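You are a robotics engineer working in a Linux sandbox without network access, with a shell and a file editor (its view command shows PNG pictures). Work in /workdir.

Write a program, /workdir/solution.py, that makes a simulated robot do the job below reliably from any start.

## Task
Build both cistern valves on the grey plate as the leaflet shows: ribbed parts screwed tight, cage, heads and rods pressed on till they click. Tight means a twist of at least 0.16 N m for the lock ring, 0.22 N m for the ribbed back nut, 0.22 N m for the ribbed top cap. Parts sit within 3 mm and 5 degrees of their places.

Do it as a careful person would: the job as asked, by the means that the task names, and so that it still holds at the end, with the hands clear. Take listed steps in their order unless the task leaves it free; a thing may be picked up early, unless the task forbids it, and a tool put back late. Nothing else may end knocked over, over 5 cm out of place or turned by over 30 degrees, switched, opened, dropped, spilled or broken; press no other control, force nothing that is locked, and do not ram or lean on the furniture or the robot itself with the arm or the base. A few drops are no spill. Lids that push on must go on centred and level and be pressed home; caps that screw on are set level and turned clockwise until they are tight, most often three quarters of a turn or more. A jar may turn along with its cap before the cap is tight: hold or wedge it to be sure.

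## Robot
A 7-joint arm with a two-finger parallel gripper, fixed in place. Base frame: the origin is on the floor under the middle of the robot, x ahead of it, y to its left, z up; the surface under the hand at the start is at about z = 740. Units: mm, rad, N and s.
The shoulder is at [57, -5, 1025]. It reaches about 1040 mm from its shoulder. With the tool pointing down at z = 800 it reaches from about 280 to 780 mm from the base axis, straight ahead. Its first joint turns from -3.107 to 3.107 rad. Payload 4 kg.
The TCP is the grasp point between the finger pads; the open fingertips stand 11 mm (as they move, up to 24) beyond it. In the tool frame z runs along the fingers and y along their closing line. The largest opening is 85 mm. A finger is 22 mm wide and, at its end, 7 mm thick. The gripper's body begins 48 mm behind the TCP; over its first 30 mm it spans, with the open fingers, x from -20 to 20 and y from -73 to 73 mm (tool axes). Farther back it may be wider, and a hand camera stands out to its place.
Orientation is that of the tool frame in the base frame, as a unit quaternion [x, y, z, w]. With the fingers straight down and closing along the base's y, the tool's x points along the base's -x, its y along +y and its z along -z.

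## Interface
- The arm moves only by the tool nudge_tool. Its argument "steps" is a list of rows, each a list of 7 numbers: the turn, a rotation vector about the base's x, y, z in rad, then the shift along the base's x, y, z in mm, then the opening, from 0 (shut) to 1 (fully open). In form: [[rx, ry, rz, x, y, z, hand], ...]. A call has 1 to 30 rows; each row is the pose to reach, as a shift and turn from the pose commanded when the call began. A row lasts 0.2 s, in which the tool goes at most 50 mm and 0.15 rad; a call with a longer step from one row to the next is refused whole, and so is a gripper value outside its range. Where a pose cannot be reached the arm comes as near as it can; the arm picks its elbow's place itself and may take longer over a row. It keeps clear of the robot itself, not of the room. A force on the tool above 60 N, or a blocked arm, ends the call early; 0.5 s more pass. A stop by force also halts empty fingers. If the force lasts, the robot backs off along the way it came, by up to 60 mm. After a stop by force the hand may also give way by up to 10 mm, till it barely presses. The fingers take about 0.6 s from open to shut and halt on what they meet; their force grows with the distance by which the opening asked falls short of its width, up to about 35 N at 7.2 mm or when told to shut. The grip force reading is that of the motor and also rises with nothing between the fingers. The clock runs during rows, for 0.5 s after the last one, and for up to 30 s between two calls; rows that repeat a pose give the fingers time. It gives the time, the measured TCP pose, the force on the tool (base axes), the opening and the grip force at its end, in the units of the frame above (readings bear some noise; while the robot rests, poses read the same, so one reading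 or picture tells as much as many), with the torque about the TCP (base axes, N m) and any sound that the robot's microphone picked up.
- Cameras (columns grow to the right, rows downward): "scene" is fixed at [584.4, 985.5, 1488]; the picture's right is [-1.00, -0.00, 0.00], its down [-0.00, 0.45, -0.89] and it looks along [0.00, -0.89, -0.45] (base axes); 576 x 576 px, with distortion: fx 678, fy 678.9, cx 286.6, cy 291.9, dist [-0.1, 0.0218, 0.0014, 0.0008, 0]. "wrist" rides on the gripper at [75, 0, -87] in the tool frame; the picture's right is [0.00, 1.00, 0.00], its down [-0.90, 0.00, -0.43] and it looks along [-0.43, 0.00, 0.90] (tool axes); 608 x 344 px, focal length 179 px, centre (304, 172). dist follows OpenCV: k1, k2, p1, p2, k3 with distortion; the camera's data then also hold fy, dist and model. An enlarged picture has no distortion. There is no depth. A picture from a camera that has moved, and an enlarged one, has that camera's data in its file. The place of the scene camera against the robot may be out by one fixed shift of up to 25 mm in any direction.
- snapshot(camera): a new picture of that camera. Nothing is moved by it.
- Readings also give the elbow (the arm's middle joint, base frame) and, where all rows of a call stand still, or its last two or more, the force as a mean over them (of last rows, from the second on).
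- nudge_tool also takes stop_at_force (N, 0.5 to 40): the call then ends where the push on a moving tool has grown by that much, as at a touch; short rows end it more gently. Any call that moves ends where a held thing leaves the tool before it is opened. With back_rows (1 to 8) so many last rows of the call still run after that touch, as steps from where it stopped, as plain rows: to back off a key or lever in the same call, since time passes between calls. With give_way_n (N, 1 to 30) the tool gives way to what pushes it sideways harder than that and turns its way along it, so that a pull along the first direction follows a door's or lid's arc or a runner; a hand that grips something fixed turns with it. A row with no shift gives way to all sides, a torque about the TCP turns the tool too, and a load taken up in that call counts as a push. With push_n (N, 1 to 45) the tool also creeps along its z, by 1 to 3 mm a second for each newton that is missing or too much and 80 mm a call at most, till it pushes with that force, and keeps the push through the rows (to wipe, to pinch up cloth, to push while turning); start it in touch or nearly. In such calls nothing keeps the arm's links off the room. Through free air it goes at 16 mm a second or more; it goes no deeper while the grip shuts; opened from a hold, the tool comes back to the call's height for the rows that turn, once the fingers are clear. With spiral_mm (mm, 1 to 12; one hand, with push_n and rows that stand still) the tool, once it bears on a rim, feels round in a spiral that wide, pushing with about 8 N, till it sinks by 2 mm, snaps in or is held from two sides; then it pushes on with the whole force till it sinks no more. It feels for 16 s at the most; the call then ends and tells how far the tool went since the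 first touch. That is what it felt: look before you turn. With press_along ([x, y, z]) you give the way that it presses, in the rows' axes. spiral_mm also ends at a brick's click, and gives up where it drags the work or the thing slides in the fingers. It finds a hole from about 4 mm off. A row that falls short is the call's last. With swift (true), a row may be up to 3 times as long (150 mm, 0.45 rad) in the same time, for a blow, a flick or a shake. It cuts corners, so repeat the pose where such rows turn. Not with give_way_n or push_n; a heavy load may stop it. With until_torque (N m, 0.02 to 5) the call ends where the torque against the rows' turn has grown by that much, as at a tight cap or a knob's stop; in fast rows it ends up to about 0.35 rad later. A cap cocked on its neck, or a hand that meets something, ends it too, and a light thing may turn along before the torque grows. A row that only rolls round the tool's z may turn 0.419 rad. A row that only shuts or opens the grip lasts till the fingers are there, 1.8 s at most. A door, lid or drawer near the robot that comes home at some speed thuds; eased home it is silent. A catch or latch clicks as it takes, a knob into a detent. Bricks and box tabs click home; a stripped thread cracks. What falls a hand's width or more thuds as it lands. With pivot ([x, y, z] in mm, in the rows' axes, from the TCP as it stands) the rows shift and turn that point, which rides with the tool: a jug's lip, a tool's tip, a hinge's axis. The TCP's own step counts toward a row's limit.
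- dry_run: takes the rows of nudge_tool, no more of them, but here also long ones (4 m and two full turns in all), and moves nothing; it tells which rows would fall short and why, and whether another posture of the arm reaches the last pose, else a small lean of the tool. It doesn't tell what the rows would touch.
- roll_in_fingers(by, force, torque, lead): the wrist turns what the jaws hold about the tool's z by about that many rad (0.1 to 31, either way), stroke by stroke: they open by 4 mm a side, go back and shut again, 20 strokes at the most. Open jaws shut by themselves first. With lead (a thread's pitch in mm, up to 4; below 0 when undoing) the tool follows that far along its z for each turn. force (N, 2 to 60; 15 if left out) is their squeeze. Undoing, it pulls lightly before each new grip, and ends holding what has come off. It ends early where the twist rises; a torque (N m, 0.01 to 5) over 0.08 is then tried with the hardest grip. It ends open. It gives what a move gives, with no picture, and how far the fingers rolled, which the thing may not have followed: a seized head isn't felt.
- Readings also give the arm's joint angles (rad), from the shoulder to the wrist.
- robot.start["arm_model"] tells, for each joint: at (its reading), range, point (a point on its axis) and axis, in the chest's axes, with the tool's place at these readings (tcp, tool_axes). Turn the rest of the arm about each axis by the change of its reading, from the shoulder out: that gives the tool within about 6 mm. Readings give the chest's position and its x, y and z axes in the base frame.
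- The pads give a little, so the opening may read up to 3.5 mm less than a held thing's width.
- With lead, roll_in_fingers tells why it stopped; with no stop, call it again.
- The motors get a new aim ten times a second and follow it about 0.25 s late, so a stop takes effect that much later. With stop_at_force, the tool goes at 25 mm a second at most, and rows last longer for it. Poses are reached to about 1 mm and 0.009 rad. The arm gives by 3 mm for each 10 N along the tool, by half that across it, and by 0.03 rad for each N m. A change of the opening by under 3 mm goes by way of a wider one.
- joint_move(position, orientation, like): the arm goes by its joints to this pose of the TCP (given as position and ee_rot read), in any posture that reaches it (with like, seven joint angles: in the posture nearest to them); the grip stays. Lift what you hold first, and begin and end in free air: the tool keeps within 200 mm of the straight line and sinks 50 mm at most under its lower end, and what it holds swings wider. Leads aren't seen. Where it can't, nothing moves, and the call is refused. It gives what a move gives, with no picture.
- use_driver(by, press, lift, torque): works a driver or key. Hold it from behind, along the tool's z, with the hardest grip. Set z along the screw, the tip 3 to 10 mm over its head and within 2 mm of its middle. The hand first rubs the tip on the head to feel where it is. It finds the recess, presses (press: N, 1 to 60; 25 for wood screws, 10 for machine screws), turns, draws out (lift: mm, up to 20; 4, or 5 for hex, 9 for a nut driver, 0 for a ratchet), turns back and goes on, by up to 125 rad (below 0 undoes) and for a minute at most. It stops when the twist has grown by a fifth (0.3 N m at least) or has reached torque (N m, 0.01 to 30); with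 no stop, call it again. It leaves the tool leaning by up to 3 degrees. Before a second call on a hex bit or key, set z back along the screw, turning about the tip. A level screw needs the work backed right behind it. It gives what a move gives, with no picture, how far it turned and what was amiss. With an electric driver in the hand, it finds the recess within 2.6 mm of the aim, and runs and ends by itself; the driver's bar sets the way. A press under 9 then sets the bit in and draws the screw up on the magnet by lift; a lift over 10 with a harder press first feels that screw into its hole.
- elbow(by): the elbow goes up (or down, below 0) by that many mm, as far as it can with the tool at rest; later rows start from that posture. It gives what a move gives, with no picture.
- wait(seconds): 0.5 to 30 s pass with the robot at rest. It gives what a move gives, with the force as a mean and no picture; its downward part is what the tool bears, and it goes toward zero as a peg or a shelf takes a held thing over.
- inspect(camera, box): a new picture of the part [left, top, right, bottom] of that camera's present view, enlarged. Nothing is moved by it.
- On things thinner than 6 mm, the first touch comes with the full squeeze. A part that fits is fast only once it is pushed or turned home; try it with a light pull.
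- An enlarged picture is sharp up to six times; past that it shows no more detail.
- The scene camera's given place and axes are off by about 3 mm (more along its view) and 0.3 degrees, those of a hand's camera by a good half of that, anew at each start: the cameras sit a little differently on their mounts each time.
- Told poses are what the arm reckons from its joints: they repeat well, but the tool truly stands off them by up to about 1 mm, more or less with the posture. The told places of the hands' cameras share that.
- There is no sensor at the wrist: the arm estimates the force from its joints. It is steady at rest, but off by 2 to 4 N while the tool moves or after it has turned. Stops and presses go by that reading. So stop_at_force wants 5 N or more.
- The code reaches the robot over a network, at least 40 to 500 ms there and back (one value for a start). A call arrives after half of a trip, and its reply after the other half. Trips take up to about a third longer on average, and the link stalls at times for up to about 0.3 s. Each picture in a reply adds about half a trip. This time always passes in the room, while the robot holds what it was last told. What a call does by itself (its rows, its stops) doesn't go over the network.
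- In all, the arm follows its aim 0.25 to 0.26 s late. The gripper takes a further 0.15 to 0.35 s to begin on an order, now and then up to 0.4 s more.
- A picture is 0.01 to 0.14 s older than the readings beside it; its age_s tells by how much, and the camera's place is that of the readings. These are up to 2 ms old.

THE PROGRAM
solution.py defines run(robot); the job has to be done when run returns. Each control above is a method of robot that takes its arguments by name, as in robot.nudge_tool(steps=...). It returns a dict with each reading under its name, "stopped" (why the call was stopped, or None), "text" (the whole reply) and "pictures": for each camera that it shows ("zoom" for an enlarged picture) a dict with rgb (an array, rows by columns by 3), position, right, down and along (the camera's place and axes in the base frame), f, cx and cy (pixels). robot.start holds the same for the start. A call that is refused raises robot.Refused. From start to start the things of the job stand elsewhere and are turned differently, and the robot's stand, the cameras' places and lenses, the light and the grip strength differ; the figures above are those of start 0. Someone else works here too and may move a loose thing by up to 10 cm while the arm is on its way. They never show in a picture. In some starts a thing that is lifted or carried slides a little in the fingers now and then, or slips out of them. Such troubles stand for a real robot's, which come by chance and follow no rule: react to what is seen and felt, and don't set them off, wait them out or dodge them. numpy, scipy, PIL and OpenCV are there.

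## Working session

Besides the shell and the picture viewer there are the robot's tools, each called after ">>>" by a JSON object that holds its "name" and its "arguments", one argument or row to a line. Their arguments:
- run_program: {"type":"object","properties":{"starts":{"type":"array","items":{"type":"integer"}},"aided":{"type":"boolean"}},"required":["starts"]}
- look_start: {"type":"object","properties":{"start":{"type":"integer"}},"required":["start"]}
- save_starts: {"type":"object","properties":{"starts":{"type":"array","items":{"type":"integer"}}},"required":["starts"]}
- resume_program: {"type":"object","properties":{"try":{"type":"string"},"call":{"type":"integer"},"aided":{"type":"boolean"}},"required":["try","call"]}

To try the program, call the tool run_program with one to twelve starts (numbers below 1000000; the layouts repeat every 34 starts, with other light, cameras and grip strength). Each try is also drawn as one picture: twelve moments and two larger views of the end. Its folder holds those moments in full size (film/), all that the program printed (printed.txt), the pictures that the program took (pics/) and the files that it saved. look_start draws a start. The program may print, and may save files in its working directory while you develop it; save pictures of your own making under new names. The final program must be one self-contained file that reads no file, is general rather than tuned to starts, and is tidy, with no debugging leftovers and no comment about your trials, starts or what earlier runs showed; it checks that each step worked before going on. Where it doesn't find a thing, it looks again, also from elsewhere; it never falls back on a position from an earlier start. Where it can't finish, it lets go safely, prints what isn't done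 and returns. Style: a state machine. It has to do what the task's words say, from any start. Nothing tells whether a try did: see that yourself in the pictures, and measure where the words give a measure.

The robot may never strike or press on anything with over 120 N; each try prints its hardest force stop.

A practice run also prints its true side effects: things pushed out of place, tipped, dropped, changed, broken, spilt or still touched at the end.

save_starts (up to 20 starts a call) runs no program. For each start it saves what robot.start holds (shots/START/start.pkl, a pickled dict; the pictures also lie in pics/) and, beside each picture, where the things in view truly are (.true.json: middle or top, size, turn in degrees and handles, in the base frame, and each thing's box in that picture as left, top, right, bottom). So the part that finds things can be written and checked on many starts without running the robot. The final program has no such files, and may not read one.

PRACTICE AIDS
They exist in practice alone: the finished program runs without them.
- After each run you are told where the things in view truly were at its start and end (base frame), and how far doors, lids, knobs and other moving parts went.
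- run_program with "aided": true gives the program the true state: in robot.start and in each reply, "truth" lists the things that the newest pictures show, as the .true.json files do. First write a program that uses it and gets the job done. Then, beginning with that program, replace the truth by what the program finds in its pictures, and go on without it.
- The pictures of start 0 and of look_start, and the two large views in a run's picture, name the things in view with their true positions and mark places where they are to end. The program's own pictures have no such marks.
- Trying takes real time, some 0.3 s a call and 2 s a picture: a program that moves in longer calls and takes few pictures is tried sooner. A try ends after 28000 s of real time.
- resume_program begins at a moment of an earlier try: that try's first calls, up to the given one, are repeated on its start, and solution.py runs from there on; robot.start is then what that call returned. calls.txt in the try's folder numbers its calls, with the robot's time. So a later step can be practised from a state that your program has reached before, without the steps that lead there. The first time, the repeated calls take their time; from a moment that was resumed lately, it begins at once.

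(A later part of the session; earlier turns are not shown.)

```bash
cd /workdir && cat src/1_model.py src/3_arm.py
```

```text
"""Builds the flush valve and the fill valve of a cistern set on their plate.

All places come from the wrist camera. Lengths are in mm, angles in rad.
"""
from collections import Counter
from contextlib import suppress
from dataclasses import dataclass, field
from enum import Enum, auto
from functools import cached_property, lru_cache

import cv2
import numpy as np
from scipy import ndimage
from scipy.spatial.transform import Rotation

TABLE = 740.0
SHOULDER = np.array([60.0, 0.0, 1025.0])
REACH = 930.0
UP = np.array([0.0, 0.0, 1.0])
ACROSS = np.array([0.0, 1.0, 0.0])


# ---------------------------------------------------------------- geometry

def unit(v):
    return v / (np.linalg.norm(v, axis=-1, keepdims=True) + 1e-12)


def turn(vector):
    return Rotation.from_rotvec(vector).as_matrix()


def turn_vector(matrix):
    return Rotation.from_matrix(matrix).as_rotvec()


def wrap(angle):
    return (angle + np.pi) % (2 * np.pi) - np.pi


def heading(azimuth):
    return np.array([np.cos(azimuth), np.sin(azimuth), 0.0])


def attitude(azimuth, lean):
    """The axes of something that leans that way."""
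    return turn(azimuth * UP) @ turn(lean * ACROSS)


def azimuth_of(v):
    return np.arctan2(v[1], v[0])


def bearing(point):
    return azimuth_of(point - SHOULDER)


def apart(a, b):
    """Distance as seen from above."""
    return np.hypot(a[0] - b[0], a[1] - b[1])


def at_height(point, height):
    """The point straight above or below, that high over the table."""
    return np.array([point[0], point[1], TABLE + height])


def cheapest(offers, surcharge):
    """The (cost, item) offer that costs least with its surcharge, which is reckoned only as needed."""
    least, best = np.inf, None
    for cost, item in sorted(offers, key=lambda offer: offer[0]):
        if cost >= least:
            break
        if (total := cost + surcharge(item)) < least:
            least, best = total, item
    return least, best


@dataclass
class Pose:
    p: np.ndarray
    R: np.ndarray = field(default_factory=lambda: np.eye(3))

    def __matmul__(self, other):
        return Pose(self.apply(other.p), self.R @ other.R)

    def apply(self, points):
        return points @ self.R.T + self.p

    def inverse(self):
        return Pose(-self.p @ self.R, self.R.T)

    def shifted(self, by):
        return Pose(self.p + by, self.R)

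    def turned(self, vector, about):
        R = turn(vector)
        return Pose(about + R @ (self.p - about), R @ self.R)

    @property
    def lean(self):
        return np.arccos(np.clip(self.R[2, 2], -1, 1))


class Shape:
    """Turned solids, each a closed outline of (radius, height) corners."""
    CELL = 0.1

    def __init__(self, *outlines, offsets=(0, 0, 0)):
        self.solids = []
        for offset, outline in zip(offsets, outlines):
            outline = np.array(outline, float)
            cols, rows = (outline.max(0) / self.CELL).astype(int)
            cut = np.zeros((rows + 12, cols + 6), np.uint8)
            cv2.fillPoly(cut, [np.round(outline / self.CELL + [0, 5]).astype(np.int32)], 1)
            cut = cv2.erode(cut, np.ones((5, 5), np.uint8)) > 0
            self.solids.append((np.array([offset, 0.0, 0.0]), outline, cut))
        self.corners = np.vstack(outlines)
        self.radius, self.height = self.corners.max(0)
        self.middle = UP * self.height / 2
        self.extent = np.hypot(self.radius, self.height / 2)

    def hides(self, points, eye):
        """Which of the points the shape hides from the eye, all in its own frame."""
        ways = unit(eye - points)
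        near = np.linalg.norm(np.cross(self.middle - points, ways), axis=1) < self.extent
        points, ways = points[near], ways[near]
        first = np.maximum(((self.middle - points) * ways).sum(1, keepdims=True) - self.extent, 0)
        steps = first + np.r_[0.3:4:0.4, 4:2 * self.extent:1.5]
        rays = points[:, None] + ways[:, None] * steps[..., None]
        hidden = np.zeros(len(near), bool)
        for offset, _, cut in self.solids:
            r = np.hypot(rays[..., 0] - offset[0], rays[..., 1]) / self.CELL + 0.5
            z = np.clip(rays[..., 2] / self.CELL + 5.5, 0, cut.shape[0] - 1)
            hidden[near] |= cut[z.astype(int), np.minimum(r, cut.shape[1] - 1).astype(int)].any(1)
        return hidden

    def edges(self, eye, gap):
        """Points and tangents of the rims and flanks that show from the eye."""
        points, tangents = [], []
        for offset, outline, _ in self.solids:
            far, facing = apart(eye, offset), azimuth_of(eye - offset)
            for (r, z), (r_next, z_next) in zip(outline, np.roll(outline, -1, 0)):
                if r == 0:
                    continue
                a = facing + np.linspace(0, 2 * np.pi, 2 * int(np.pi * r / gap + 4), endpoint=False)
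                points.append(offset + np.c_[r * np.cos(a), r * np.sin(a), z + 0 * a])
                tangents.append(np.c_[-np.sin(a), np.cos(a), 0 * a])
                if r_next == r and z_next > z + 2 and far > 1.2 * r:
                    line = np.arange(z + gap / 2, z_next, gap)[:, None] * UP
                    for side in (-1, 1):
                        points.append(offset + line + r * heading(facing + side * np.arccos(r / far)))
                        tangents.append(0 * line + UP)
        points, tangents = np.vstack(points), np.vstack(tangents)
        shown = ~self.hides(points, eye)
        return points[shown], tangents[shown]

    @cached_property
    def facets(self):
        a = np.linspace(0, 2 * np.pi, 17)
        facets = []
        for offset, outline, _ in self.solids:
            r, z = outline[:, :1], outline[:, 1:]
            rims = offset + np.stack([r * np.cos(a), r * np.sin(a), z + 0 * a], -1)
            above = np.roll(rims, -1, 0)
            corners = [rims[:, :-1], rims[:, 1:], above[:, 1:], above[:, :-1]]
            facets.append(np.stack(corners, 2).reshape(-1, 4, 3))
        return np.vstack(facets)

    @property
    def points(self):
        return self.facets[:, 0]


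# ---------------------------------------------------------------- the valve set

def tube(inner, outer, height):
    return [(inner, 0.5), (outer, 0.7), (outer, height - 0.7), (inner, height - 0.7)]


def socket(top):
    return [(3.9, 24.2), (7.2, 24.2), (7.2, top - 0.8), (6.3, top), (4.9, top), (3.9, top - 0.8)]


SEAT = Shape([(0, 12), (34, 12.3), (34, 23.3), (26, 24), (26, 31.3), (21, 32), (9, 32), (7, 32),
              (7, 84.3), (0, 85)])
STEM = Shape([(0, 12), (20, 12.3), (20, 19.3), (0, 20)],
             [(0, 20), (9, 20), (9, 111), (9, 134.3), (6, 134.3), (6, 100), (0, 100)])
ROD = [(0, 0), (3.5, 1), (3.5, 43), (7, 43.4), (7, 55.2), (6.1, 56.2), (0, 56.2)]
SOCKET_OFFSET = 13.0
VALVE_SPACING = 105.0
PLATE_HALF = (101.0, 55.0)
PLATE_HEIGHT = 12.0
RACK_HEIGHT = 22.0
LEAFLET_HEIGHT = 290.0


@dataclass(eq=False)
class Part:
    name: str
    colour: str
    shape: Shape
    valve: str
    width: float = 0        # where the fingers hold it
    tips: float = 0         # height of the fingertips over its foot
    entry: float = 0        # height of its foot over the table as it meets its guide
    home: float = 0         # the same once it is in place
    fixing: str = "loose"   # loose, click or screw
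    travel: float = 0       # the last stretch, which takes pressing or screwing
    pitch: float = 0        # of its thread
    torque: float = 0       # N m that count as tight
    span: float = 0         # opening at which both fingertips stand on its top
    guide: str = None       # the part that takes it, if that can stand off the valve's axis
    flange: tuple = None    # width and height of a flange, by which it is turned over
    reversible: bool = False
    pose: Pose = None
    fitted: bool = False

    @property
    def middle(self):
        return self.pose.apply(self.shape.middle)


def valve_set():
    """The parts in the leaflet's order."""
    seal = Shape([(7.5, 0.5), (25, 0.7), (25, 3.3), (12, 4), (12, 13.3), (7.5, 13.3)])
    nut = Shape([(10.6, 0.5), (20.5, 1), (20.5, 3.2), (16.9, 3.5), (16.9, 15.8), (11.7, 16), (10.6, 14.8)])
    pipe = Shape([(12.4, 0.5), (23, 0.7), (23, 3.3), (15, 4), (15, 134.5), (12.4, 134.5)])
    strainer = Shape([(0, 0), (5.4, 0.7), (5.4, 36.3), (0, 37)])
    inlet = Shape([(0, 0), (14.3, 0.5), (14.3, 18.3), (13.6, 32), (18.5, 33.4), (18.5, 48.2), (17.6, 49.4),
                   (15.5, 49.3), (14.4, 48.2), (14.4, 39.5), (0, 39.5)])
    cage = Shape(tube(26.6, 30, 14),
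                 [(15.6, 79.1), (30, 79.4), (30, 87), (20.3, 88.4), (20.9, 98.8), (20.9, 110.3), (19.4, 112.2),
                  (16.6, 112.2), (15.6, 111.1)])
    plug = Shape([(0, 0), (13.8, 1), (13.8, 9.2), (6, 10), (6, 22.2), (5.1, 23.2), (0, 23.2)])
    lock = Shape([(21.5, 0.5), (26, 0.7), (26, 18.2), (25.2, 19.1), (16.4, 19.1), (15.6, 18.2), (15.6, 16),
                  (21.5, 16)])
    cap = Shape([(19.2, 0.5), (24, 0.7), (24, 16.2), (23, 17.2), (7.9, 17.2), (7, 16), (7, 14), (19.2, 14)])
    head = Shape([(0, 0), (20, 0.7), (20, 15), (24.5, 15), (24.5, 23), (23.5, 24.2), (0, 24.2)],
                 socket(35), socket(37), offsets=(0, SOCKET_OFFSET, -SOCKET_OFFSET))
    return [
        Part("rubber washer", "black", Shape(tube(10.6, 17, 9)), "fill", 34, 2, 135, 20, reversible=True),
        Part("flush seal", "red", seal, "flush", 24, 5.5, 85, 32, flange=(50, 2)),
        Part("ribbed back nut", "white", nut, "fill", 34, 5, 135, 29, "screw", 11, pitch=2, torque=0.22,
             flange=(41, 1.5)),
        Part("overflow pipe", "white", pipe, "flush", 30, 105, 85, 36, guide="flush seal"),
        Part("blue float", "blue", Shape(tube(9.7, 25, 48)), "fill", 50, 30, 135, 45, reversible=True),
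        Part("weight ring", "steel", Shape(tube(15.6, 23, 12)), "flush", 46, 2, 171, 40, reversible=True),
        Part("inlet filter", "yellow", strainer, "fill", 11, 26, 135, 111, reversible=True),
        Part("yellow float", "yellow", Shape(tube(15.6, 24.5, 36)), "flush", 49, 20, 171, 52, reversible=True),
        Part("inlet head", "white", inlet, "fill", 37, 28, 148, 117, "click", 5.3, span=26),
        Part("valve cage", "white", cage, "flush", 41, 92, 171, 24, "click"),
        Part("lock ring", "blue", lock, "flush", 52, 3, 171, 120, "screw", 9.3, pitch=3, torque=0.16, span=36),
        Part("diaphragm plug", "red", plug, "fill", 12, 13, 166, 155, guide="inlet head", flange=(28, 5)),
        Part("ribbed top cap", "black", cap, "fill", 48, 3, 178, 152, "screw", 7.5, pitch=2.5, torque=0.22,
             span=32, guide="inlet head"),
        Part("rod head", "grey", head, "flush", 49, 8, 171, 157, "click", 5.7, span=30),
        Part("green push rod", "green", Shape(ROD), "flush", 14, 38, 193, 181, "click", guide="rod head"),
        Part("orange push rod", "orange", Shape(ROD), "flush", 14, 38, 193, 181, "click", guide="rod head"),
    ]


# ---------------------------------------------------------------- the hand

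FULL_OPENING = 85.2
PALM = 48.0
PICTURE = np.array([608, 344])
FOCAL = 179.4
CAMERA = Pose(np.array([75.5, 0.0, -87.5]),
              np.array([[0, -0.903, -0.43], [1, 0, 0], [0, -0.43, 0.903]]))


def tool_axes(azimuth, tilt=0.0):
    """The camera side faces the azimuth; with tilt the fingers lean that way too."""
    x = np.cos(tilt) * heading(azimuth) + np.sin(tilt) * UP
    z = np.sin(tilt) * heading(azimuth) - np.cos(tilt) * UP
    return np.column_stack([x, np.cross(z, x), z])


def tip_reach(opening):
    """How far the fingertips stand beyond the TCP: they swing forward as they shut."""
    return np.sqrt(57.5 ** 2 - (opening / 2 - 5.7) ** 2) - 33


def hand_boxes(opening):
    """The hand as boxes in the tool frame: low corner, high corner."""
    tip, pad = tip_reach(opening), opening / 2
    knuckle = max(pad + 32, 68)
    finger = [((-11, pad, tip - 19), (11, pad + 10, tip)),
              ((-11, pad, tip - 36), (11, pad + 14, tip - 19)),
              ((-19, pad, tip - 55), (19, pad + 34, tip - 36)),
              ((-19, pad, -92), (19, knuckle, tip - 55))]
    other = [((lo[0], -hi[1], lo[2]), (hi[0], -lo[1], hi[2])) for lo, hi in finger]
    body = [((-19, -43, -92), (19, 43, -PALM)),
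            ((-40, -40, -310), (40, 40, -92)),
            ((-57, -22, -120), (-38, 22, -80)),
            ((64, -14, -114), (98, 14, -78)),
            ((38, -47, -162), (82, 47, -134))]
    return np.array(finger + other + body, float)


@lru_cache(64)
def hand_points(opening):
    """Points on the hand's skin, closest together at the fingertips."""
    points = []
    for lo, hi in hand_boxes(opening):
        gap = 5.5 if hi[2] > -12 else 9 if hi[2] > -85 else 14
        axes = [np.linspace(a, b, int(np.ceil((b - a) / gap)) + 1) for a, b in zip(lo, hi)]
        grid = np.stack(np.meshgrid(*axes), -1).reshape(-1, 3)
        points.append(grid[(grid[:, :2] == lo[:2]).any(1) | (grid == hi).any(1)])
    return np.vstack(points)


def hold(width, tips, azimuth, tilt=0.0):
    """The tool's pose for a hold on something upright whose foot is at the origin."""
    R, slant, reach = tool_axes(azimuth, tilt), np.sin(tilt), tip_reach(width)
    depth = 4 + slant ** 2 * np.clip(width / 2 - 7, -0.5, 4)
    pinch = np.array([-np.clip(20 * slant, -6, 6), 0, reach - depth])
    lowest = np.array([-11 * np.sign(tilt), 0, reach])
    return Pose(np.r_[-(R @ pinch)[:2], tips - (R @ lowest)[2]], R)


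@dataclass
class Grasp:
    pose: Pose
    width: float
    opening: float          # with which the fingers come and go
    fitting: bool = True    # whether the part can be fitted from it


# ---------------------------------------------------------------- things in the way

def block(centre, height, radius, half=(0.0, 0.0), yaw=0.0):
    """Something that stands on the table: a rectangle grown by the radius."""
    return [centre[0], centre[1], TABLE + height, radius, half[0], half[1], yaw]


def gaps(blocks, points):
    """How far each point lies beside and above each block."""
    x, y, top, radius, half_x, half_y, yaw = np.array(blocks).T
    dx, dy = points[..., :1] - x, points[..., 1:2] - y
    u = abs(dx * np.cos(yaw) + dy * np.sin(yaw)) - half_x
    v = abs(dy * np.cos(yaw) - dx * np.sin(yaw)) - half_y
    beside = np.hypot(np.maximum(u, 0), np.maximum(v, 0)) + np.minimum(np.maximum(u, v), 0)
    return beside - radius, points[..., 2:] - top


def shape_blocks(shape, pose):
    """Round blocks that hold the shape."""
    if pose.lean < 0.15:
        steps = [(r, z) for r, z in shape.corners
                 if r > 0 and not any(r2 >= r and z2 > z for r2, z2 in shape.corners)]
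        blocks = [block(pose.apply(z * UP), pose.p[2] + z + 0.7 - TABLE, r) for r, z in steps]
        if len(shape.solids) == 3:
            blocks.append(block(pose.p, pose.p[2] + shape.height - TABLE, 7.5,
                                (SOCKET_OFFSET, 0), azimuth_of(pose.R[:, 0])))
        return blocks
    line = pose.apply(np.linspace(0, shape.height, int(shape.height / 12) + 2)[:, None] * UP)
    return [block(p, p[2] - TABLE + shape.radius * np.sin(pose.lean), shape.radius) for p in line]


# ---------------------------------------------------------------- the arm

UPPER_ARM, FOREARM, HAND_LENGTH = 420.8, 314.3, 309.5


class Trouble(Exception):
    """The job can't go on."""


class Hindered(Trouble):
    """The arm could not get to a pose."""


def posture(pose):
    """The joint angles that reach the pose with the elbow up."""
    wrist = pose.p - HAND_LENGTH * pose.R[:, 2] - SHOULDER
    bend = np.arccos(np.clip((wrist @ wrist - UPPER_ARM ** 2 - FOREARM ** 2) / (2 * UPPER_ARM * FOREARM), -1, 1))
    lean = (np.arctan2(np.hypot(*wrist[:2]), wrist[2])
            - np.arctan2(FOREARM * np.sin(bend), UPPER_ARM + FOREARM * np.cos(bend)))
    m = tool_axes(azimuth_of(wrist), np.pi - lean - bend).T @ pose.R
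    return np.array([azimuth_of(wrist), lean, 0.0, bend, -np.arctan2(-m[1, 2], -m[0, 2]),
                     np.arccos(np.clip(m[2, 2], -1, 1)), -np.arctan2(-m[2, 1], m[2, 0])])


def tool_at(joints):
    pose = Pose(SHOULDER)
    signs = (1, 1, -1, 1, -1, 1, -1)
    lengths = (0, UPPER_ARM, 0, FOREARM, 0, HAND_LENGTH, 0)
    for i, (angle, sign, length) in enumerate(zip(joints, signs, lengths)):
        R = pose.R @ turn(sign * angle * (ACROSS if i % 2 else UP))
        pose = Pose(pose.p + length * R[:, 2], R)
    return Pose(pose.p, pose.R @ turn(np.pi * UP))


def strain(pose):
    """0 for a pose that is easy to reach, rising toward the joints' ends; inf beyond them."""
    q = posture(pose)
    room = np.array([q[3] - 0.25, 2.45 - q[3], 2.3 - abs(q[4]), q[5] - 0.1, 1.97 - q[5], 2.9 - abs(q[6])])
    return np.inf if room.min() < 0 else float((np.maximum(1 - room / 0.4, 0) ** 2).sum())


def between(a, b, share):
    return Pose(a.p + share * (b.p - a.p), turn(share * turn_vector(b.R @ a.R.T)) @ a.R)


def line(a, b, step, swing=0.13):
    """The poses on the way from a to b, at most that many mm and rad apart."""
    rows = int(max(np.linalg.norm(b.p - a.p) / step, np.linalg.norm(turn_vector(b.R @ a.R.T)) / swing)) + 1
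    return [between(a, b, (i + 1) / rows) for i in range(rows)]


def within_reach(pose):
    """The pose, moved toward the robot or away from it as far as is needed to reach it."""
    for _ in range(120):
        azimuth, _, _, bend = posture(pose)[:4]
        if 0.25 < bend < 2.46:
            break
        pose = pose.shifted(np.copysign(2, bend - 1) * heading(azimuth))
    return pose


def way_down(pose):
    """The way to drive the arm so that it pushes straight down, since it spreads under load."""
    lean, out = posture(pose)[1], heading(bearing(pose.p))
    shoulder = SHOULDER - pose.p
    levers = np.array([shoulder, shoulder + UPPER_ARM * (np.sin(lean) * out + np.cos(lean) * UP)])
    level, upright = levers @ out, levers @ UP
    return unit(out * (level @ upright) / (level @ level) - UP)


class Arm:
    """The robot's calls, in terms of poses. Keeps the commanded pose as its aim."""

    def __init__(self, robot):
        self.robot = robot
        self.mount = np.zeros(6)
        self.clicks = 0
        self.table = table_colour(robot.snapshot(camera="wrist")["pictures"]["wrist"]["rgb"])
        self.wait(0.5)
        self.aim, self.order = self.pose, min(self.opening, FULL_OPENING)

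    def listen(self, reply):
        """Counts the joints that have snapped home and not popped open again."""
        sounds = str(reply.get("heard"))
        self.clicks += sounds.count("snap") - sounds.count("pop")
        return reply

    def read(self, reply):
        self.listen(reply)
        self.stopped = reply["stopped"] or ""
        self.pose = Pose(np.array(reply["position"], float), Rotation.from_quat(reply["ee_rot"]).as_matrix())
        self.joints = np.array(reply["joint angles"], float)
        self.opening = reply["grip_width"]
        self.twist = reply["ft_torque"][2]

    def wait(self, seconds):
        self.read(self.robot.wait(seconds=seconds))

    def mean_twist(self):
        readings = [self.twist]
        for _ in range(3):
            self.wait(0.5)
            readings.append(self.twist)
        return float(np.mean(readings))

    def jump(self, pose, splits=2):
        """Goes by the joints, which also puts the elbow back up. Too wide a swing is made in stages."""
        try:
            self.read(self.robot.joint_move(position=pose.p.tolist(), like=posture(pose).tolist(),
                                            orientation=Rotation.from_matrix(pose.R).as_quat().tolist()))
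        except self.robot.Refused as refusal:
            if not splits:
                raise Hindered("the arm finds no way") from refusal
            halfway = tool_at((posture(self.aim) + posture(pose)) / 2)
            return self.jump(halfway, splits - 1) and self.jump(pose, splits - 1)
        self.aim = self.pose if self.stopped else pose
        return not self.stopped

    def follow(self, poses, **options):
        """One row for each pose. False if the arm was stopped on the way."""
        for first in range(0, len(poses), 30):
            batch = poses[first:first + 30]
            rows = [[*turn_vector(pose.R @ self.aim.R.T).tolist(), *(pose.p - self.aim.p).tolist(),
                     float(self.order / FULL_OPENING)] for pose in batch]
            self.read(self.robot.nudge_tool(steps=rows, **options))
            if "row's line" in self.stopped:
                way = [pose for a, b in zip([self.aim] + batch, batch) for pose in line(a, b, 0.3)]
                self.aim = min(way, key=lambda pose: np.linalg.norm(pose.p - self.pose.p))
            else:
                self.aim = self.pose if self.stopped else batch[-1]
            if self.stopped:
                return False
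        return True

    def move(self, pose, step=25.0, **options):
        """Goes straight to the pose, by that many mm a row."""
        return self.follow(line(self.aim, pose, step) + [pose], **options)

    def rise(self, by, step=15.0, **options):
        return self.move(self.aim.shifted(by * UP), step, **options)

    def swing(self, angle, about, step, drop=0.0, **options):
        """Turns about the upright through that point, by that many rad a row, and sinks by the drop."""
        shares = np.linspace(0, 1, int(abs(angle) / step) + 2)[1:]
        poses = [self.aim.turned(share * angle * UP, about).shifted(-share * drop * UP) for share in shares]
        return self.follow(poses + poses[-1:], **options)

    def grip(self, opening, rows=1):
        """Sets the opening, over more than one row to do it gently."""
        openings = np.linspace(self.order, min(opening, FULL_OPENING), rows + 1)[1:]
        self.order = float(openings[-1])
        self.read(self.robot.nudge_tool(steps=[[0.0] * 6 + [float(o / FULL_OPENING)] for o in openings]))
        if self.stopped:
            self.aim = self.pose

    def push(self, poses, force, way):
        """Follows the poses while it keeps up a push. The aim leaves out the creep that this takes."""
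        return self.follow(poses, push_n=force, press_along=way.tolist())

    def ease(self, poses, way):
        """Lets a push die away along the poses, and puts the aim right."""
        self.push(poses, 1, way)
        self.aim = self.aim.shifted((self.pose.p - self.aim.p) @ way * way)

    def picture(self, box):
        reply = self.listen(self.robot.inspect(camera="wrist", box=[int(v) for v in box]))
        return View(reply["pictures"]["zoom"], self.pose, self.opening, self.table, self.mount)

    def look_at(self, points, margin):
        """An enlarged picture that takes in the points and a margin round them."""
        v = (self.pose @ CAMERA).inverse().apply(points.reshape(-1, 3))
        depth = np.maximum(v[:, 2:], 20)
        low, high = ((v[:, :2] - margin) / depth).min(0), ((v[:, :2] + margin) / depth).max(0)
        half = PICTURE / 2 * np.clip((FOCAL * (high - low) / PICTURE).max(), 1 / 5, 1)
        centre = np.clip(PICTURE / 2 + FOCAL * (low + high) / 2, half, PICTURE - half)
        return self.picture([*(centre - half), *(centre + half)])
```

```bash
cd /workdir && cat src/4_bench.py dev/shim.py; cat tmp/B tmp/S tmp/L
```

```text
# ---------------------------------------------------------------- the bench

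TURNS = np.arange(-20, 21) * 0.14


class Bench:
    """What is known of the things on the table, and the holds that they leave room for."""

    def __init__(self):
        self.parts = valve_set()
        self.plan = self.plate = self.rack = self.leaflets = self.free = None
        self.axis = {}
        self.missed = []        # tool poses that have failed

    def __getitem__(self, name):
        return next(part for part in self.parts if part.name == name)

    @property
    def loose(self):
        return [part for part in self.parts if not part.fitted]

    def take_in(self, plan):
        """Finds the plate, the rack and the leaflets on the plan."""
        self.plan, self.plate = plan, plan.plate()
        if self.plate is None:
            return False
        for valve, side in (("flush", -1), ("fill", 1)):
            self.axis[valve] = self.plate.apply(side * VALVE_SPACING / 2 * heading(0))
        self.rack = plan.rack()
        fixed = gaps(self.furniture(), plan.points)[0].min(-1)
        covered = plan.top & ~plan.bare & (fixed > 12)
        leaflets = covered & (plan.depth(plan.depth(covered) > 42) > -75)
        self.leaflets = -plan.depth(leaflets)
        self.free = (plan.depth(covered) < 42) & (plan.depth(plan.top) > -6)
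        return True

    def furniture(self):
        plate = block(self.plate.p, PLATE_HEIGHT, 1, PLATE_HALF, azimuth_of(self.plate.R[:, 0]))
        return [plate] + [self.rack] * (self.rack is not None)

    def floor(self, points):
        """The height over the table of what things would lie on there."""
        return ((gaps(self.furniture(), points)[0] < 3) * (np.array(self.furniture())[:, 2] - TABLE)).max(-1)

    def find_standing(self, plan):
        """Gives each loose part the best of the places that no better match has taken."""
        allowed = self.plan.lookup(self.free, plan.points) & (self.floor(plan.points) == 0)
        offers = [(score, part, pose) for part in self.loose for score, pose in plan.candidates(part, allowed)]
        offers += [(likeness(plan.views, part, part.pose) + 0.1, part, part.pose) for part in self.loose if part.pose]
        found = {}
        for score, part, pose in sorted(offers, key=lambda offer: -offer[0]):
            taken = any(apart(pose.p, other_pose.p) < part.shape.radius + other.shape.radius - 4
                        for other, other_pose in found.items())
            if score > 0.3 and part not in found and not taken:
                found[part] = pose
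                log("found", part.name, pose.p, score, err(part, pose))
        for part in self.loose:
            part.pose = found.get(part)

    def suspects(self, plan, part):
        """The spots at which the part may be, the likeliest first."""
        floor = self.floor(plan.points)
        likely = self.plan.lookup(self.free & (self.leaflets > 0), plan.points) & ((floor == 0) | (part.colour in HUES))
        spots = [part.middle] if part.pose else []
        for spot in plan.patches(part, floor, likely, 4):
            if all(apart(spot, other) > part.shape.extent for other in spots):
                spots.append(spot)
        return spots

    def shapes(self, without=()):
        shapes = [(SEAT, Pose(self.axis["flush"])), (STEM, Pose(self.axis["fill"]))]
        return shapes + [(part.shape, part.pose) for part in self.parts if part.pose and part not in without]

    def blocks(self, without=()):
        return np.array(self.furniture() + [b for placed in self.shapes(without) for b in shape_blocks(*placed)])

    def room(self, points, blocks):
        """The least distance from the points to the leaflets and to each block near them."""
        middle = (points.min(0) + points.max(0)) / 2
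        near = gaps(blocks, middle)[0] < np.hypot(*np.ptp(points, axis=0)[:2]) / 2 + 20
        near &= blocks[:, 2] > points[:, 2].min() - 20
        height = points[:, 2] - TABLE
        leaflets = np.maximum(self.plan.lookup(self.leaflets, points) + 0.2 * np.minimum(height, 150),
                              height - LEAFLET_HEIGHT).min()
        if not near.any():
            return np.array([leaflets])
        beside, above = gaps(blocks[near], points[points[:, 2] <= blocks[near, 2].max() + 20])
        return np.r_[leaflets, np.maximum(beside, above).min(0)]

    def crowding(self, pose, opening, blocks):
        """A cost for how near the hand comes to things, or to a pose that has failed: inf if it would touch."""
        hand = hand_points(round(opening))
        points = pose.apply(hand)
        if (points[:, 2] + 0.06 * np.minimum(hand[:, 2], 0)).min() < TABLE + 0.7:
            return np.inf
        room = self.room(points, blocks)
        doubt = sum(15 * np.exp(2.5 * (np.trace(pose.R.T @ miss.R) - 3))
                    for miss in self.missed if apart(pose.p, miss.p) < 30)
        return np.inf if room.min() < 0.7 else doubt + 0.1 * (np.maximum(14 - room, 0) ** 2).sum()

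    def clear_over(self, pose):
        """The pose, raised till the open hand is well clear of everything, and within reach."""
        blocks, hand = self.blocks(), hand_points(round(FULL_OPENING))
        while self.room(within_reach(pose).apply(hand), blocks).min() < 18:
            pose = pose.shifted(10 * UP)
        return within_reach(pose)

    def place_of(self, part):
        """Where the part belongs. Its x points from the flush valve to the fill valve."""
        foot = self.axis[part.valve]
        if part.guide:
            side = {"orange": 1, "green": -1}.get(part.colour, 0)
            foot = self[part.guide].pose.apply(side * SOCKET_OFFSET * heading(0))
        return Pose(at_height(foot, part.home), self.plate.R)

    def lowest(self, part, held):
        """How low the foot of the held part can go before its guide nears the palm."""
        points = held.inverse().apply(hand_points(round(part.width)))
        over = np.hypot(*points[:, :2].T) < part.shape.corners[:, 0].min() + 2
        palm = points[over & (points[:, 2] > part.shape.height + 15), 2].min(initial=np.inf)
        return max(part.home + part.travel, part.entry + 5 - palm)

    def placing(self, part, held):
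        """(cost, pose of the part) for the best way round to set it on its guide."""
        place, blocks = self.place_of(part), self.blocks([part])
        low = Pose(at_height(place.p, self.lowest(part, held)), place.R)
        blocks = blocks[np.hypot(*(blocks[:, :2] - place.p[:2]).T) > 5]
        offers = []
        for yaw in np.arange(45) * 2 * np.pi / 45:
            pose = low.turned(yaw * UP, low.p)
            tool = pose @ held.inverse()
            high = tool.shifted(at_height(low.p, part.entry + 40) - low.p)
            cost = 4 * strain(tool) + strain(high) + 0.3 * abs(posture(high)[6])
            offers.append((cost + 8 * (part.name == "rod head" and yaw > 0), pose))
        return cheapest(offers, lambda pose: self.crowding(pose @ held.inverse(), part.width + 12, blocks))

    def best_grasp(self, offers, width, blocks, outlook=lambda pose: 0.0):
        """The cheapest of the (cost, tool pose) offers, with the arm's ease and the hand's room counted in."""

        def opening(pose):
            return min((self.crowding(pose, width + spare, blocks) + 0.2 * (16 - spare), width + spare)
                       for spare in (16, 9, 5))

        def surcharge(pose):
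            lifted = pose.shifted(max(TABLE + 160 - pose.p[2], 60) * UP)
            cost = 4 * strain(pose) + strain(lifted) + 0.3 * abs(posture(pose)[6])
            if cost < np.inf:
                cost += opening(pose)[0]
            return cost + outlook(pose) if cost < np.inf else cost

        slants = ((cost + 4 * (np.pi + 1 - pose.lean) ** 2, pose) for cost, pose in offers)
        total, best = cheapest(slants, surcharge)
        log("hold", total, best and (opening(best), np.pi - best.lean, posture(best)))
        return Grasp(best, width, opening(best)[1]) if total < np.inf else None

    def picking(self, part):
        """A grasp on the loose part from which it can be fitted or, failing that, set upright."""
        upright = part.pose.lean < 0.5
        if abs(part.pose.R[2, 2]) > 0.87:
            ways = azimuth_of(heading(bearing(part.pose.p)) @ part.pose.R) + np.arange(45) * 2 * np.pi / 45
        else:
            ways = azimuth_of(part.pose.R[2]) + np.add.outer([0, np.pi], np.arange(-4, 5) * 0.12).ravel()
        blocks, outlooks = self.blocks([part]), {}

        def outlook(pose):
            held = pose.inverse() @ part.pose
            key = tuple(held.R[:, 0 if part.name == "rod head" else 2:].round(2).ravel())
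            if key not in outlooks:
                outlooks[key] = self.placing(part, held)[0]
            return outlooks[key]

        tilts = np.arange(-3, 9) / 10 if upright else np.arange(-16, 17) / 10
        holds = [(tilt, part.pose @ hold(part.width, part.tips, way, tilt)) for tilt in tilts for way in ways]
        offers = [(3 * tilt ** 2 + 2 * (tilt != 0), pose) for tilt, pose in holds]
        if part.pose.lean < 1.9 and (grasp := self.best_grasp(offers, part.width, blocks, outlook)):
            return grasp

        width, height = part.flange or (part.width, min(part.tips + 8, (part.tips + part.shape.height) / 2))
        pinch, offers = part.pose.apply(height * UP), []
        for way in ways[::2]:
            for tilt in np.arange(-62, 63) / 20:
                R = part.pose.R @ tool_axes(way, tilt)
                for depth in (7, 4, 2) * bool(R[2, 2] < -0.4):
                    pose = Pose(pinch - R @ [-np.clip(20 * R[2, 0], -6, 6), 0, tip_reach(width) - depth], R)
                    offers.append((30 * abs(tilt) + 14 / depth, pose))
        grasp = self.best_grasp(offers, width, blocks)
        return grasp and Grasp(grasp.pose, width, grasp.opening, fitting=False)

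    def resting(self, part, held, width):
        """The grasp in which to set the held part down on bare table, as nearly upright as can be."""
        plan, blocks = self.plan, self.blocks([part])
        room = np.min([self.leaflets, plan.depth(plan.top)] + [gaps([b], plan.points)[0][..., 0] for b in blocks], 0)
        stretch = abs(np.linalg.norm((plan.points - SHOULDER)[..., :2], axis=-1) - 520)
        offers = []
        for rank, spot in enumerate(plan.peaks((np.minimum(room, 140) - 0.2 * stretch) * (room > 50), 5)):
            for azimuth in bearing(spot) + TURNS[::2]:
                level = np.arctan2(held.R[0, 2], -held.R[2, 2])
                for tilt in level - np.copysign(np.arange(0, abs(level) + 0.01, 0.05), level):
                    R = tool_axes(azimuth, tilt)
                    points = held.apply(part.shape.points) @ R.T
                    tool = Pose(spot - np.r_[points.mean(0)[:2], points[:, 2].min()], R)
                    offers += [(40 * abs(tilt - level) + 0.5 * gap + 0.3 * rank, tool.shifted(gap * UP))
                               for gap in (0.5, 8) if abs(tilt) < 1.7]
        return self.best_grasp(offers, width, blocks)

    def gripping(self, part, width, tips):
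        """A grasp on a part that sits on its valve, from straight above if there is room."""
        foot = part.pose.p
        offers = [(50 * (tilt != 0), hold(width, tips, bearing(foot) + way, tilt).shifted(foot))
                  for tilt in np.arange(-12, 13) / 10 for way in TURNS[::2]]
        if grasp := self.best_grasp(offers, width, self.blocks([part])):
            return grasp
        raise Trouble(f"there is no room to take hold of the {part.name}")

    def nut_arc(self, nut, tilt):
        """The longest clockwise sweep of azimuths round the stem that a tilted hand has room for."""
        foot, blocks = self.place_of(nut).p, self.blocks()
        blocks = blocks[np.hypot(*(blocks[:, :2] - foot[:2]).T) > 5]
        for margin in (14, 9, 4):
            arcs = [[]]
            for azimuth in bearing(foot) - TURNS[2:-2]:
                pose = hold(nut.width, nut.tips, azimuth, tilt).shifted(foot)
                clear = (strain(pose) < 0.8 and posture(pose)[5] > 0.24 and strain(pose.shifted(30 * UP)) < np.inf
                         and self.room(pose.apply(hand_points(58)), blocks).min() > margin)
                arcs.append(arcs[-1] + [azimuth] if clear else [])
            arc = max(arcs, key=len)
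            if len(arc) > 8:
                break
        spare = max(len(arc) - 17, 0) // 2
        return arc[spare:spare + 17]




# ======== DEV SHIM
import pickle, time, os, sys, traceback, gzip, base64
np.set_printoptions(suppress=True, precision=2, linewidth=250, legacy='1.25')
_log=open('log.txt','w'); _n=[0]; _truth={}; _t0=time.time(); _job=[None]
def log(*a):
    print(_n[0],*[('%.2f'%x if isinstance(x,float) else x) for x in a],file=_log,flush=True)
_known=('stopped','text','time_s','position','ee_rot','force','ft_torque','grip_width','grasp_force','joint angles','elbow','chest position','chest axes','pictures','truth','mean force',"joints allow a turn about the tool's z of",'taken','stops so far')
class Spy:
    def __init__(s,r): s.r=r; s.start=r.start; s.Refused=r.Refused
    def __getattr__(s,name):
        f=getattr(s.r,name)
        def g(**kw):
            try: r=f(**kw)
            except Exception as e:
                log('  !REFUSED',name,e,{k:v for k,v in kw.items() if k!='steps'}); raise
            _n[0]+=1
            for t in r.get('truth') or []: _truth[t['name']]=dict(t,n=_n[0])
            o={k:v for k,v in kw.items() if k not in('steps','position','orientation','like','camera','press_along')}
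            if 'steps' in kw: o['n']=len(kw['steps']); o['last']=np.round(kw['steps'][-1],2).tolist()
            if 'position' in r: log('  >',name[:5],o,r['position'],'F',r.get('mean force',r['force']),'T',r['ft_torque'],'w',r['grip_width'],r['grasp_force'],'q3,6,7',[round(r['joint angles'][i],2) for i in (2,5,6)],'t',r['time_s'],r['stopped'] or '',{k:v for k,v in r.items() if k not in _known and not k.startswith('stopped in')} or '')
            elif r.get('heard'): log('  > picture heard',r['heard'])
            return r
        return g
def err(part,pose):
    t=_truth.get(part.name)
    if not t: return ''
    return 'TRUE d %s foot %.0f yaw %.0f tilt %s%s'%(np.round(pose.apply(part.shape.middle)-t['centre'],1) if pose else t['centre'],t['foot_top_z'][0]-740,t['yaw'],t['tilt'],'' if t['n']>=_n[0]-4 else ' (old)')
def dump(view,name,pose,tag):
    pic=dict(rgb=cv2.imencode('.png',view.rgb[...,::-1])[1].tobytes(),f=view.f,cx=view.centre[0]+.5,cy=view.centre[1]+.5,position=view.told.p,right=view.told.R[:,0],down=view.told.R[:,1],along=view.told.R[:,2])
    j=_job[0]; P=lambda x: x and (x.p,x.R)
    with open('views.pkl','ab') as f: pickle.dump(dict(n=_n[0],pic=pic,tool=P(view.tool),opening=view.opening,table=view.table,name=name,pose=P(pose),tag=tag,truth=dict(_truth),held=P(j.held),axis=j.bench.axis,parts={p.name:(P(p.pose),p.fitted) for p in j.bench.parts}),f)
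_k=[0]
def show(view,part,pose,tag,*notes):
    im=view.rgb.copy(); _k[0]+=1
    if pose:
        P=pose.apply(part.shape.edges(pose.inverse().apply(view.eye),3)[0]); P=P[view.shows(P,part.shape)]
        for u in view.project(P): cv2.circle(im,tuple(np.round(np.clip(u,-9999,9999)*16).astype(int).tolist()),10,(255,0,255),-1,cv2.LINE_AA,4)
    cv2.putText(im,f'{_n[0]} {tag}',(130,16),0,.5,(255,255,0))
    cv2.imwrite(f'v{_n[0]:04d}_{_k[0]%10}_{tag}.jpg',im[:,112:-112,::-1])
    dump(view,part.name,pose,tag); log(tag,part.name,*notes,err(part,pose))
def peek(j,tag):
    if not _truth: return
    p=j.part; pose=j.arm.pose@j.held if j.held else p.pose
    view=j.look(pose.apply(p.shape.points),12) if pose and tag!='parked' else j.arm.picture((0,0,608,344))
    o={'lock ring':'valve cage','ribbed top cap':'inlet head'}.get(p.name)
    show(view,p,pose,tag,*(['REL',(_truth[p.name]['yaw']-_truth[o]['yaw'])%360,'base',_truth[o]['yaw'],_truth[o]['foot_top_z'][0]-740] if o else []))
def enter(j,state):
    log('==',state.name,j.part and j.part.name,j.tries(state),'clicks',j.arm.clicks,'real %.0f'%(time.time()-_t0))
    if j.bench.plate is None: return
    if state.name not in('CHOOSE','SEARCH','RECOVER','APPROACH','SET_DOWN','CHECK','ALIGN','CLICK','WIND_NUT','RUN_DOWN','TIGHTEN_RING','TIGHTEN_CAP','LINE_UP','PRESS_AGAIN','PARK'): return
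    b=j.bench; pl=b.plan; P=lambda x: x and (x.p,x.R)
    if not os.path.exists('plan.gz'):
        with gzip.open('plan.gz','wb') as f: pickle.dump((pl.points[:1,:1],pl.bare,pl.top,b.leaflets.astype(np.int16),b.free),f)
    st=dict(n=_n[0],state=state.name,part=j.part and j.part.name,held=P(j.held),grasp=j.grasp and (P(j.grasp.pose),j.grasp.width,j.grasp.opening),parts=[(P(p.pose),p.fitted) for p in b.parts],plate=P(b.plate),rack=b.rack,axis=b.axis,
            mount=j.arm.mount,table=j.arm.table,aim=P(j.arm.aim),order=j.arm.order,clicks=j.arm.clicks)
    with open('states.pkl','ab') as f: pickle.dump(st,f)
def load_state(j,blob):
    st,plan=pickle.loads(gzip.decompress(base64.b64decode(blob))); b=j.bench
    P=lambda x: x and Pose(*x)
    for p,(pose,fitted) in zip(b.parts,st['parts']): p.pose,p.fitted=P(pose),fitted
    b.plate,b.rack,b.axis=P(st['plate']),st['rack'],st['axis']
    b.plan=Plan.__new__(Plan); b.plan.points,b.plan.bare,b.plan.top,b.leaflets,b.free=plan; b.plan.views=[]; o=b.plan.points[0,0]; yy,xx=np.mgrid[:b.free.shape[0],:b.free.shape[1]]; b.plan.points=o+3.0*np.stack([xx,yy,0*xx],-1)
    j.arm.mount,j.arm.table,j.arm.aim,j.arm.order,j.arm.clicks=st['mount'],st['table'],P(st['aim']),st['order'],st['clicks']
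    j.part,j.held,j.grasp=st['part'] and b[st['part']],P(st['held']),st['grasp'] and len(st['grasp'])==3 and Grasp(P(st['grasp'][0]),*st['grasp'][1:])
    _n[0]+=st['n']; return State[st['state']]
def ladder(j):
    if _truth and j.tries(State.TIGHTEN_RING)==1:
        for f in (18,24,31): j.rub_round(j.part,f,0.6)
STATE=None
_run,_Jrun=run,Job.run
def _jrun(j):
    _job[0]=j; state=load_state(j,STATE) if STATE else State.SURVEY
    _Jrun(j,setup(j,state) or state)
def setup(j,state): pass
Job.run=_jrun
def run(robot):
    try: _run(Spy(robot))
    except Exception: log(traceback.format_exc()); print(traceback.format_exc()[-600:])
    log('END real %.0f'%(time.time()-_t0))
#!/bin/bash
# B run [from to] : only the notable lines
/workdir/tmp/S $1 ${2:-0} ${3:-99999} ${4:-150} | grep -v '^[0-9]* \(found\|hold\|loose\|gripped\|held\|insert\)\|== \(CHOOSE\|APPROACH\|PICK\|CARRY\|LINE_UP\|INSERT\|RELEASE\|CHECK\|CLICK\) .* 1 clicks' | uniq | sed -e 's/TRUE d /T/' -e 's/ clicks / c/'
#!/bin/bash
# S run [from to [width]] : log without the calls
awk -v a=${2:-0} -v b=${3:-99999} '!($1 ~ /^[0-9]+$/) || ($1>=a && $1<=b)' /workdir/runs/$1/log.txt | grep -v '^[0-9]*   > ' | sed -e 's/  */ /g' -e 's/\[ /[/g' -e 's/array//g'| cut -c1-${4:-170}
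#!/bin/bash
# L run from to
awk -v a=$2 -v b=$3 '$1>=a && $1<=b' /workdir/runs/$1/log.txt | grep -v 'time_s: \|travel level' | sed -e "s/'//g" -e 's/0\.0,/0,/g' -e 's/, /,/g' -e 's/stopped in row \([0-9]*\): the force on the tool changed by as much as was asked[^{]*/STOP\1 /' -e 's/stop_at_force/saf/' -e 's/: /:/g'| cut -c1-${4:-230}
```

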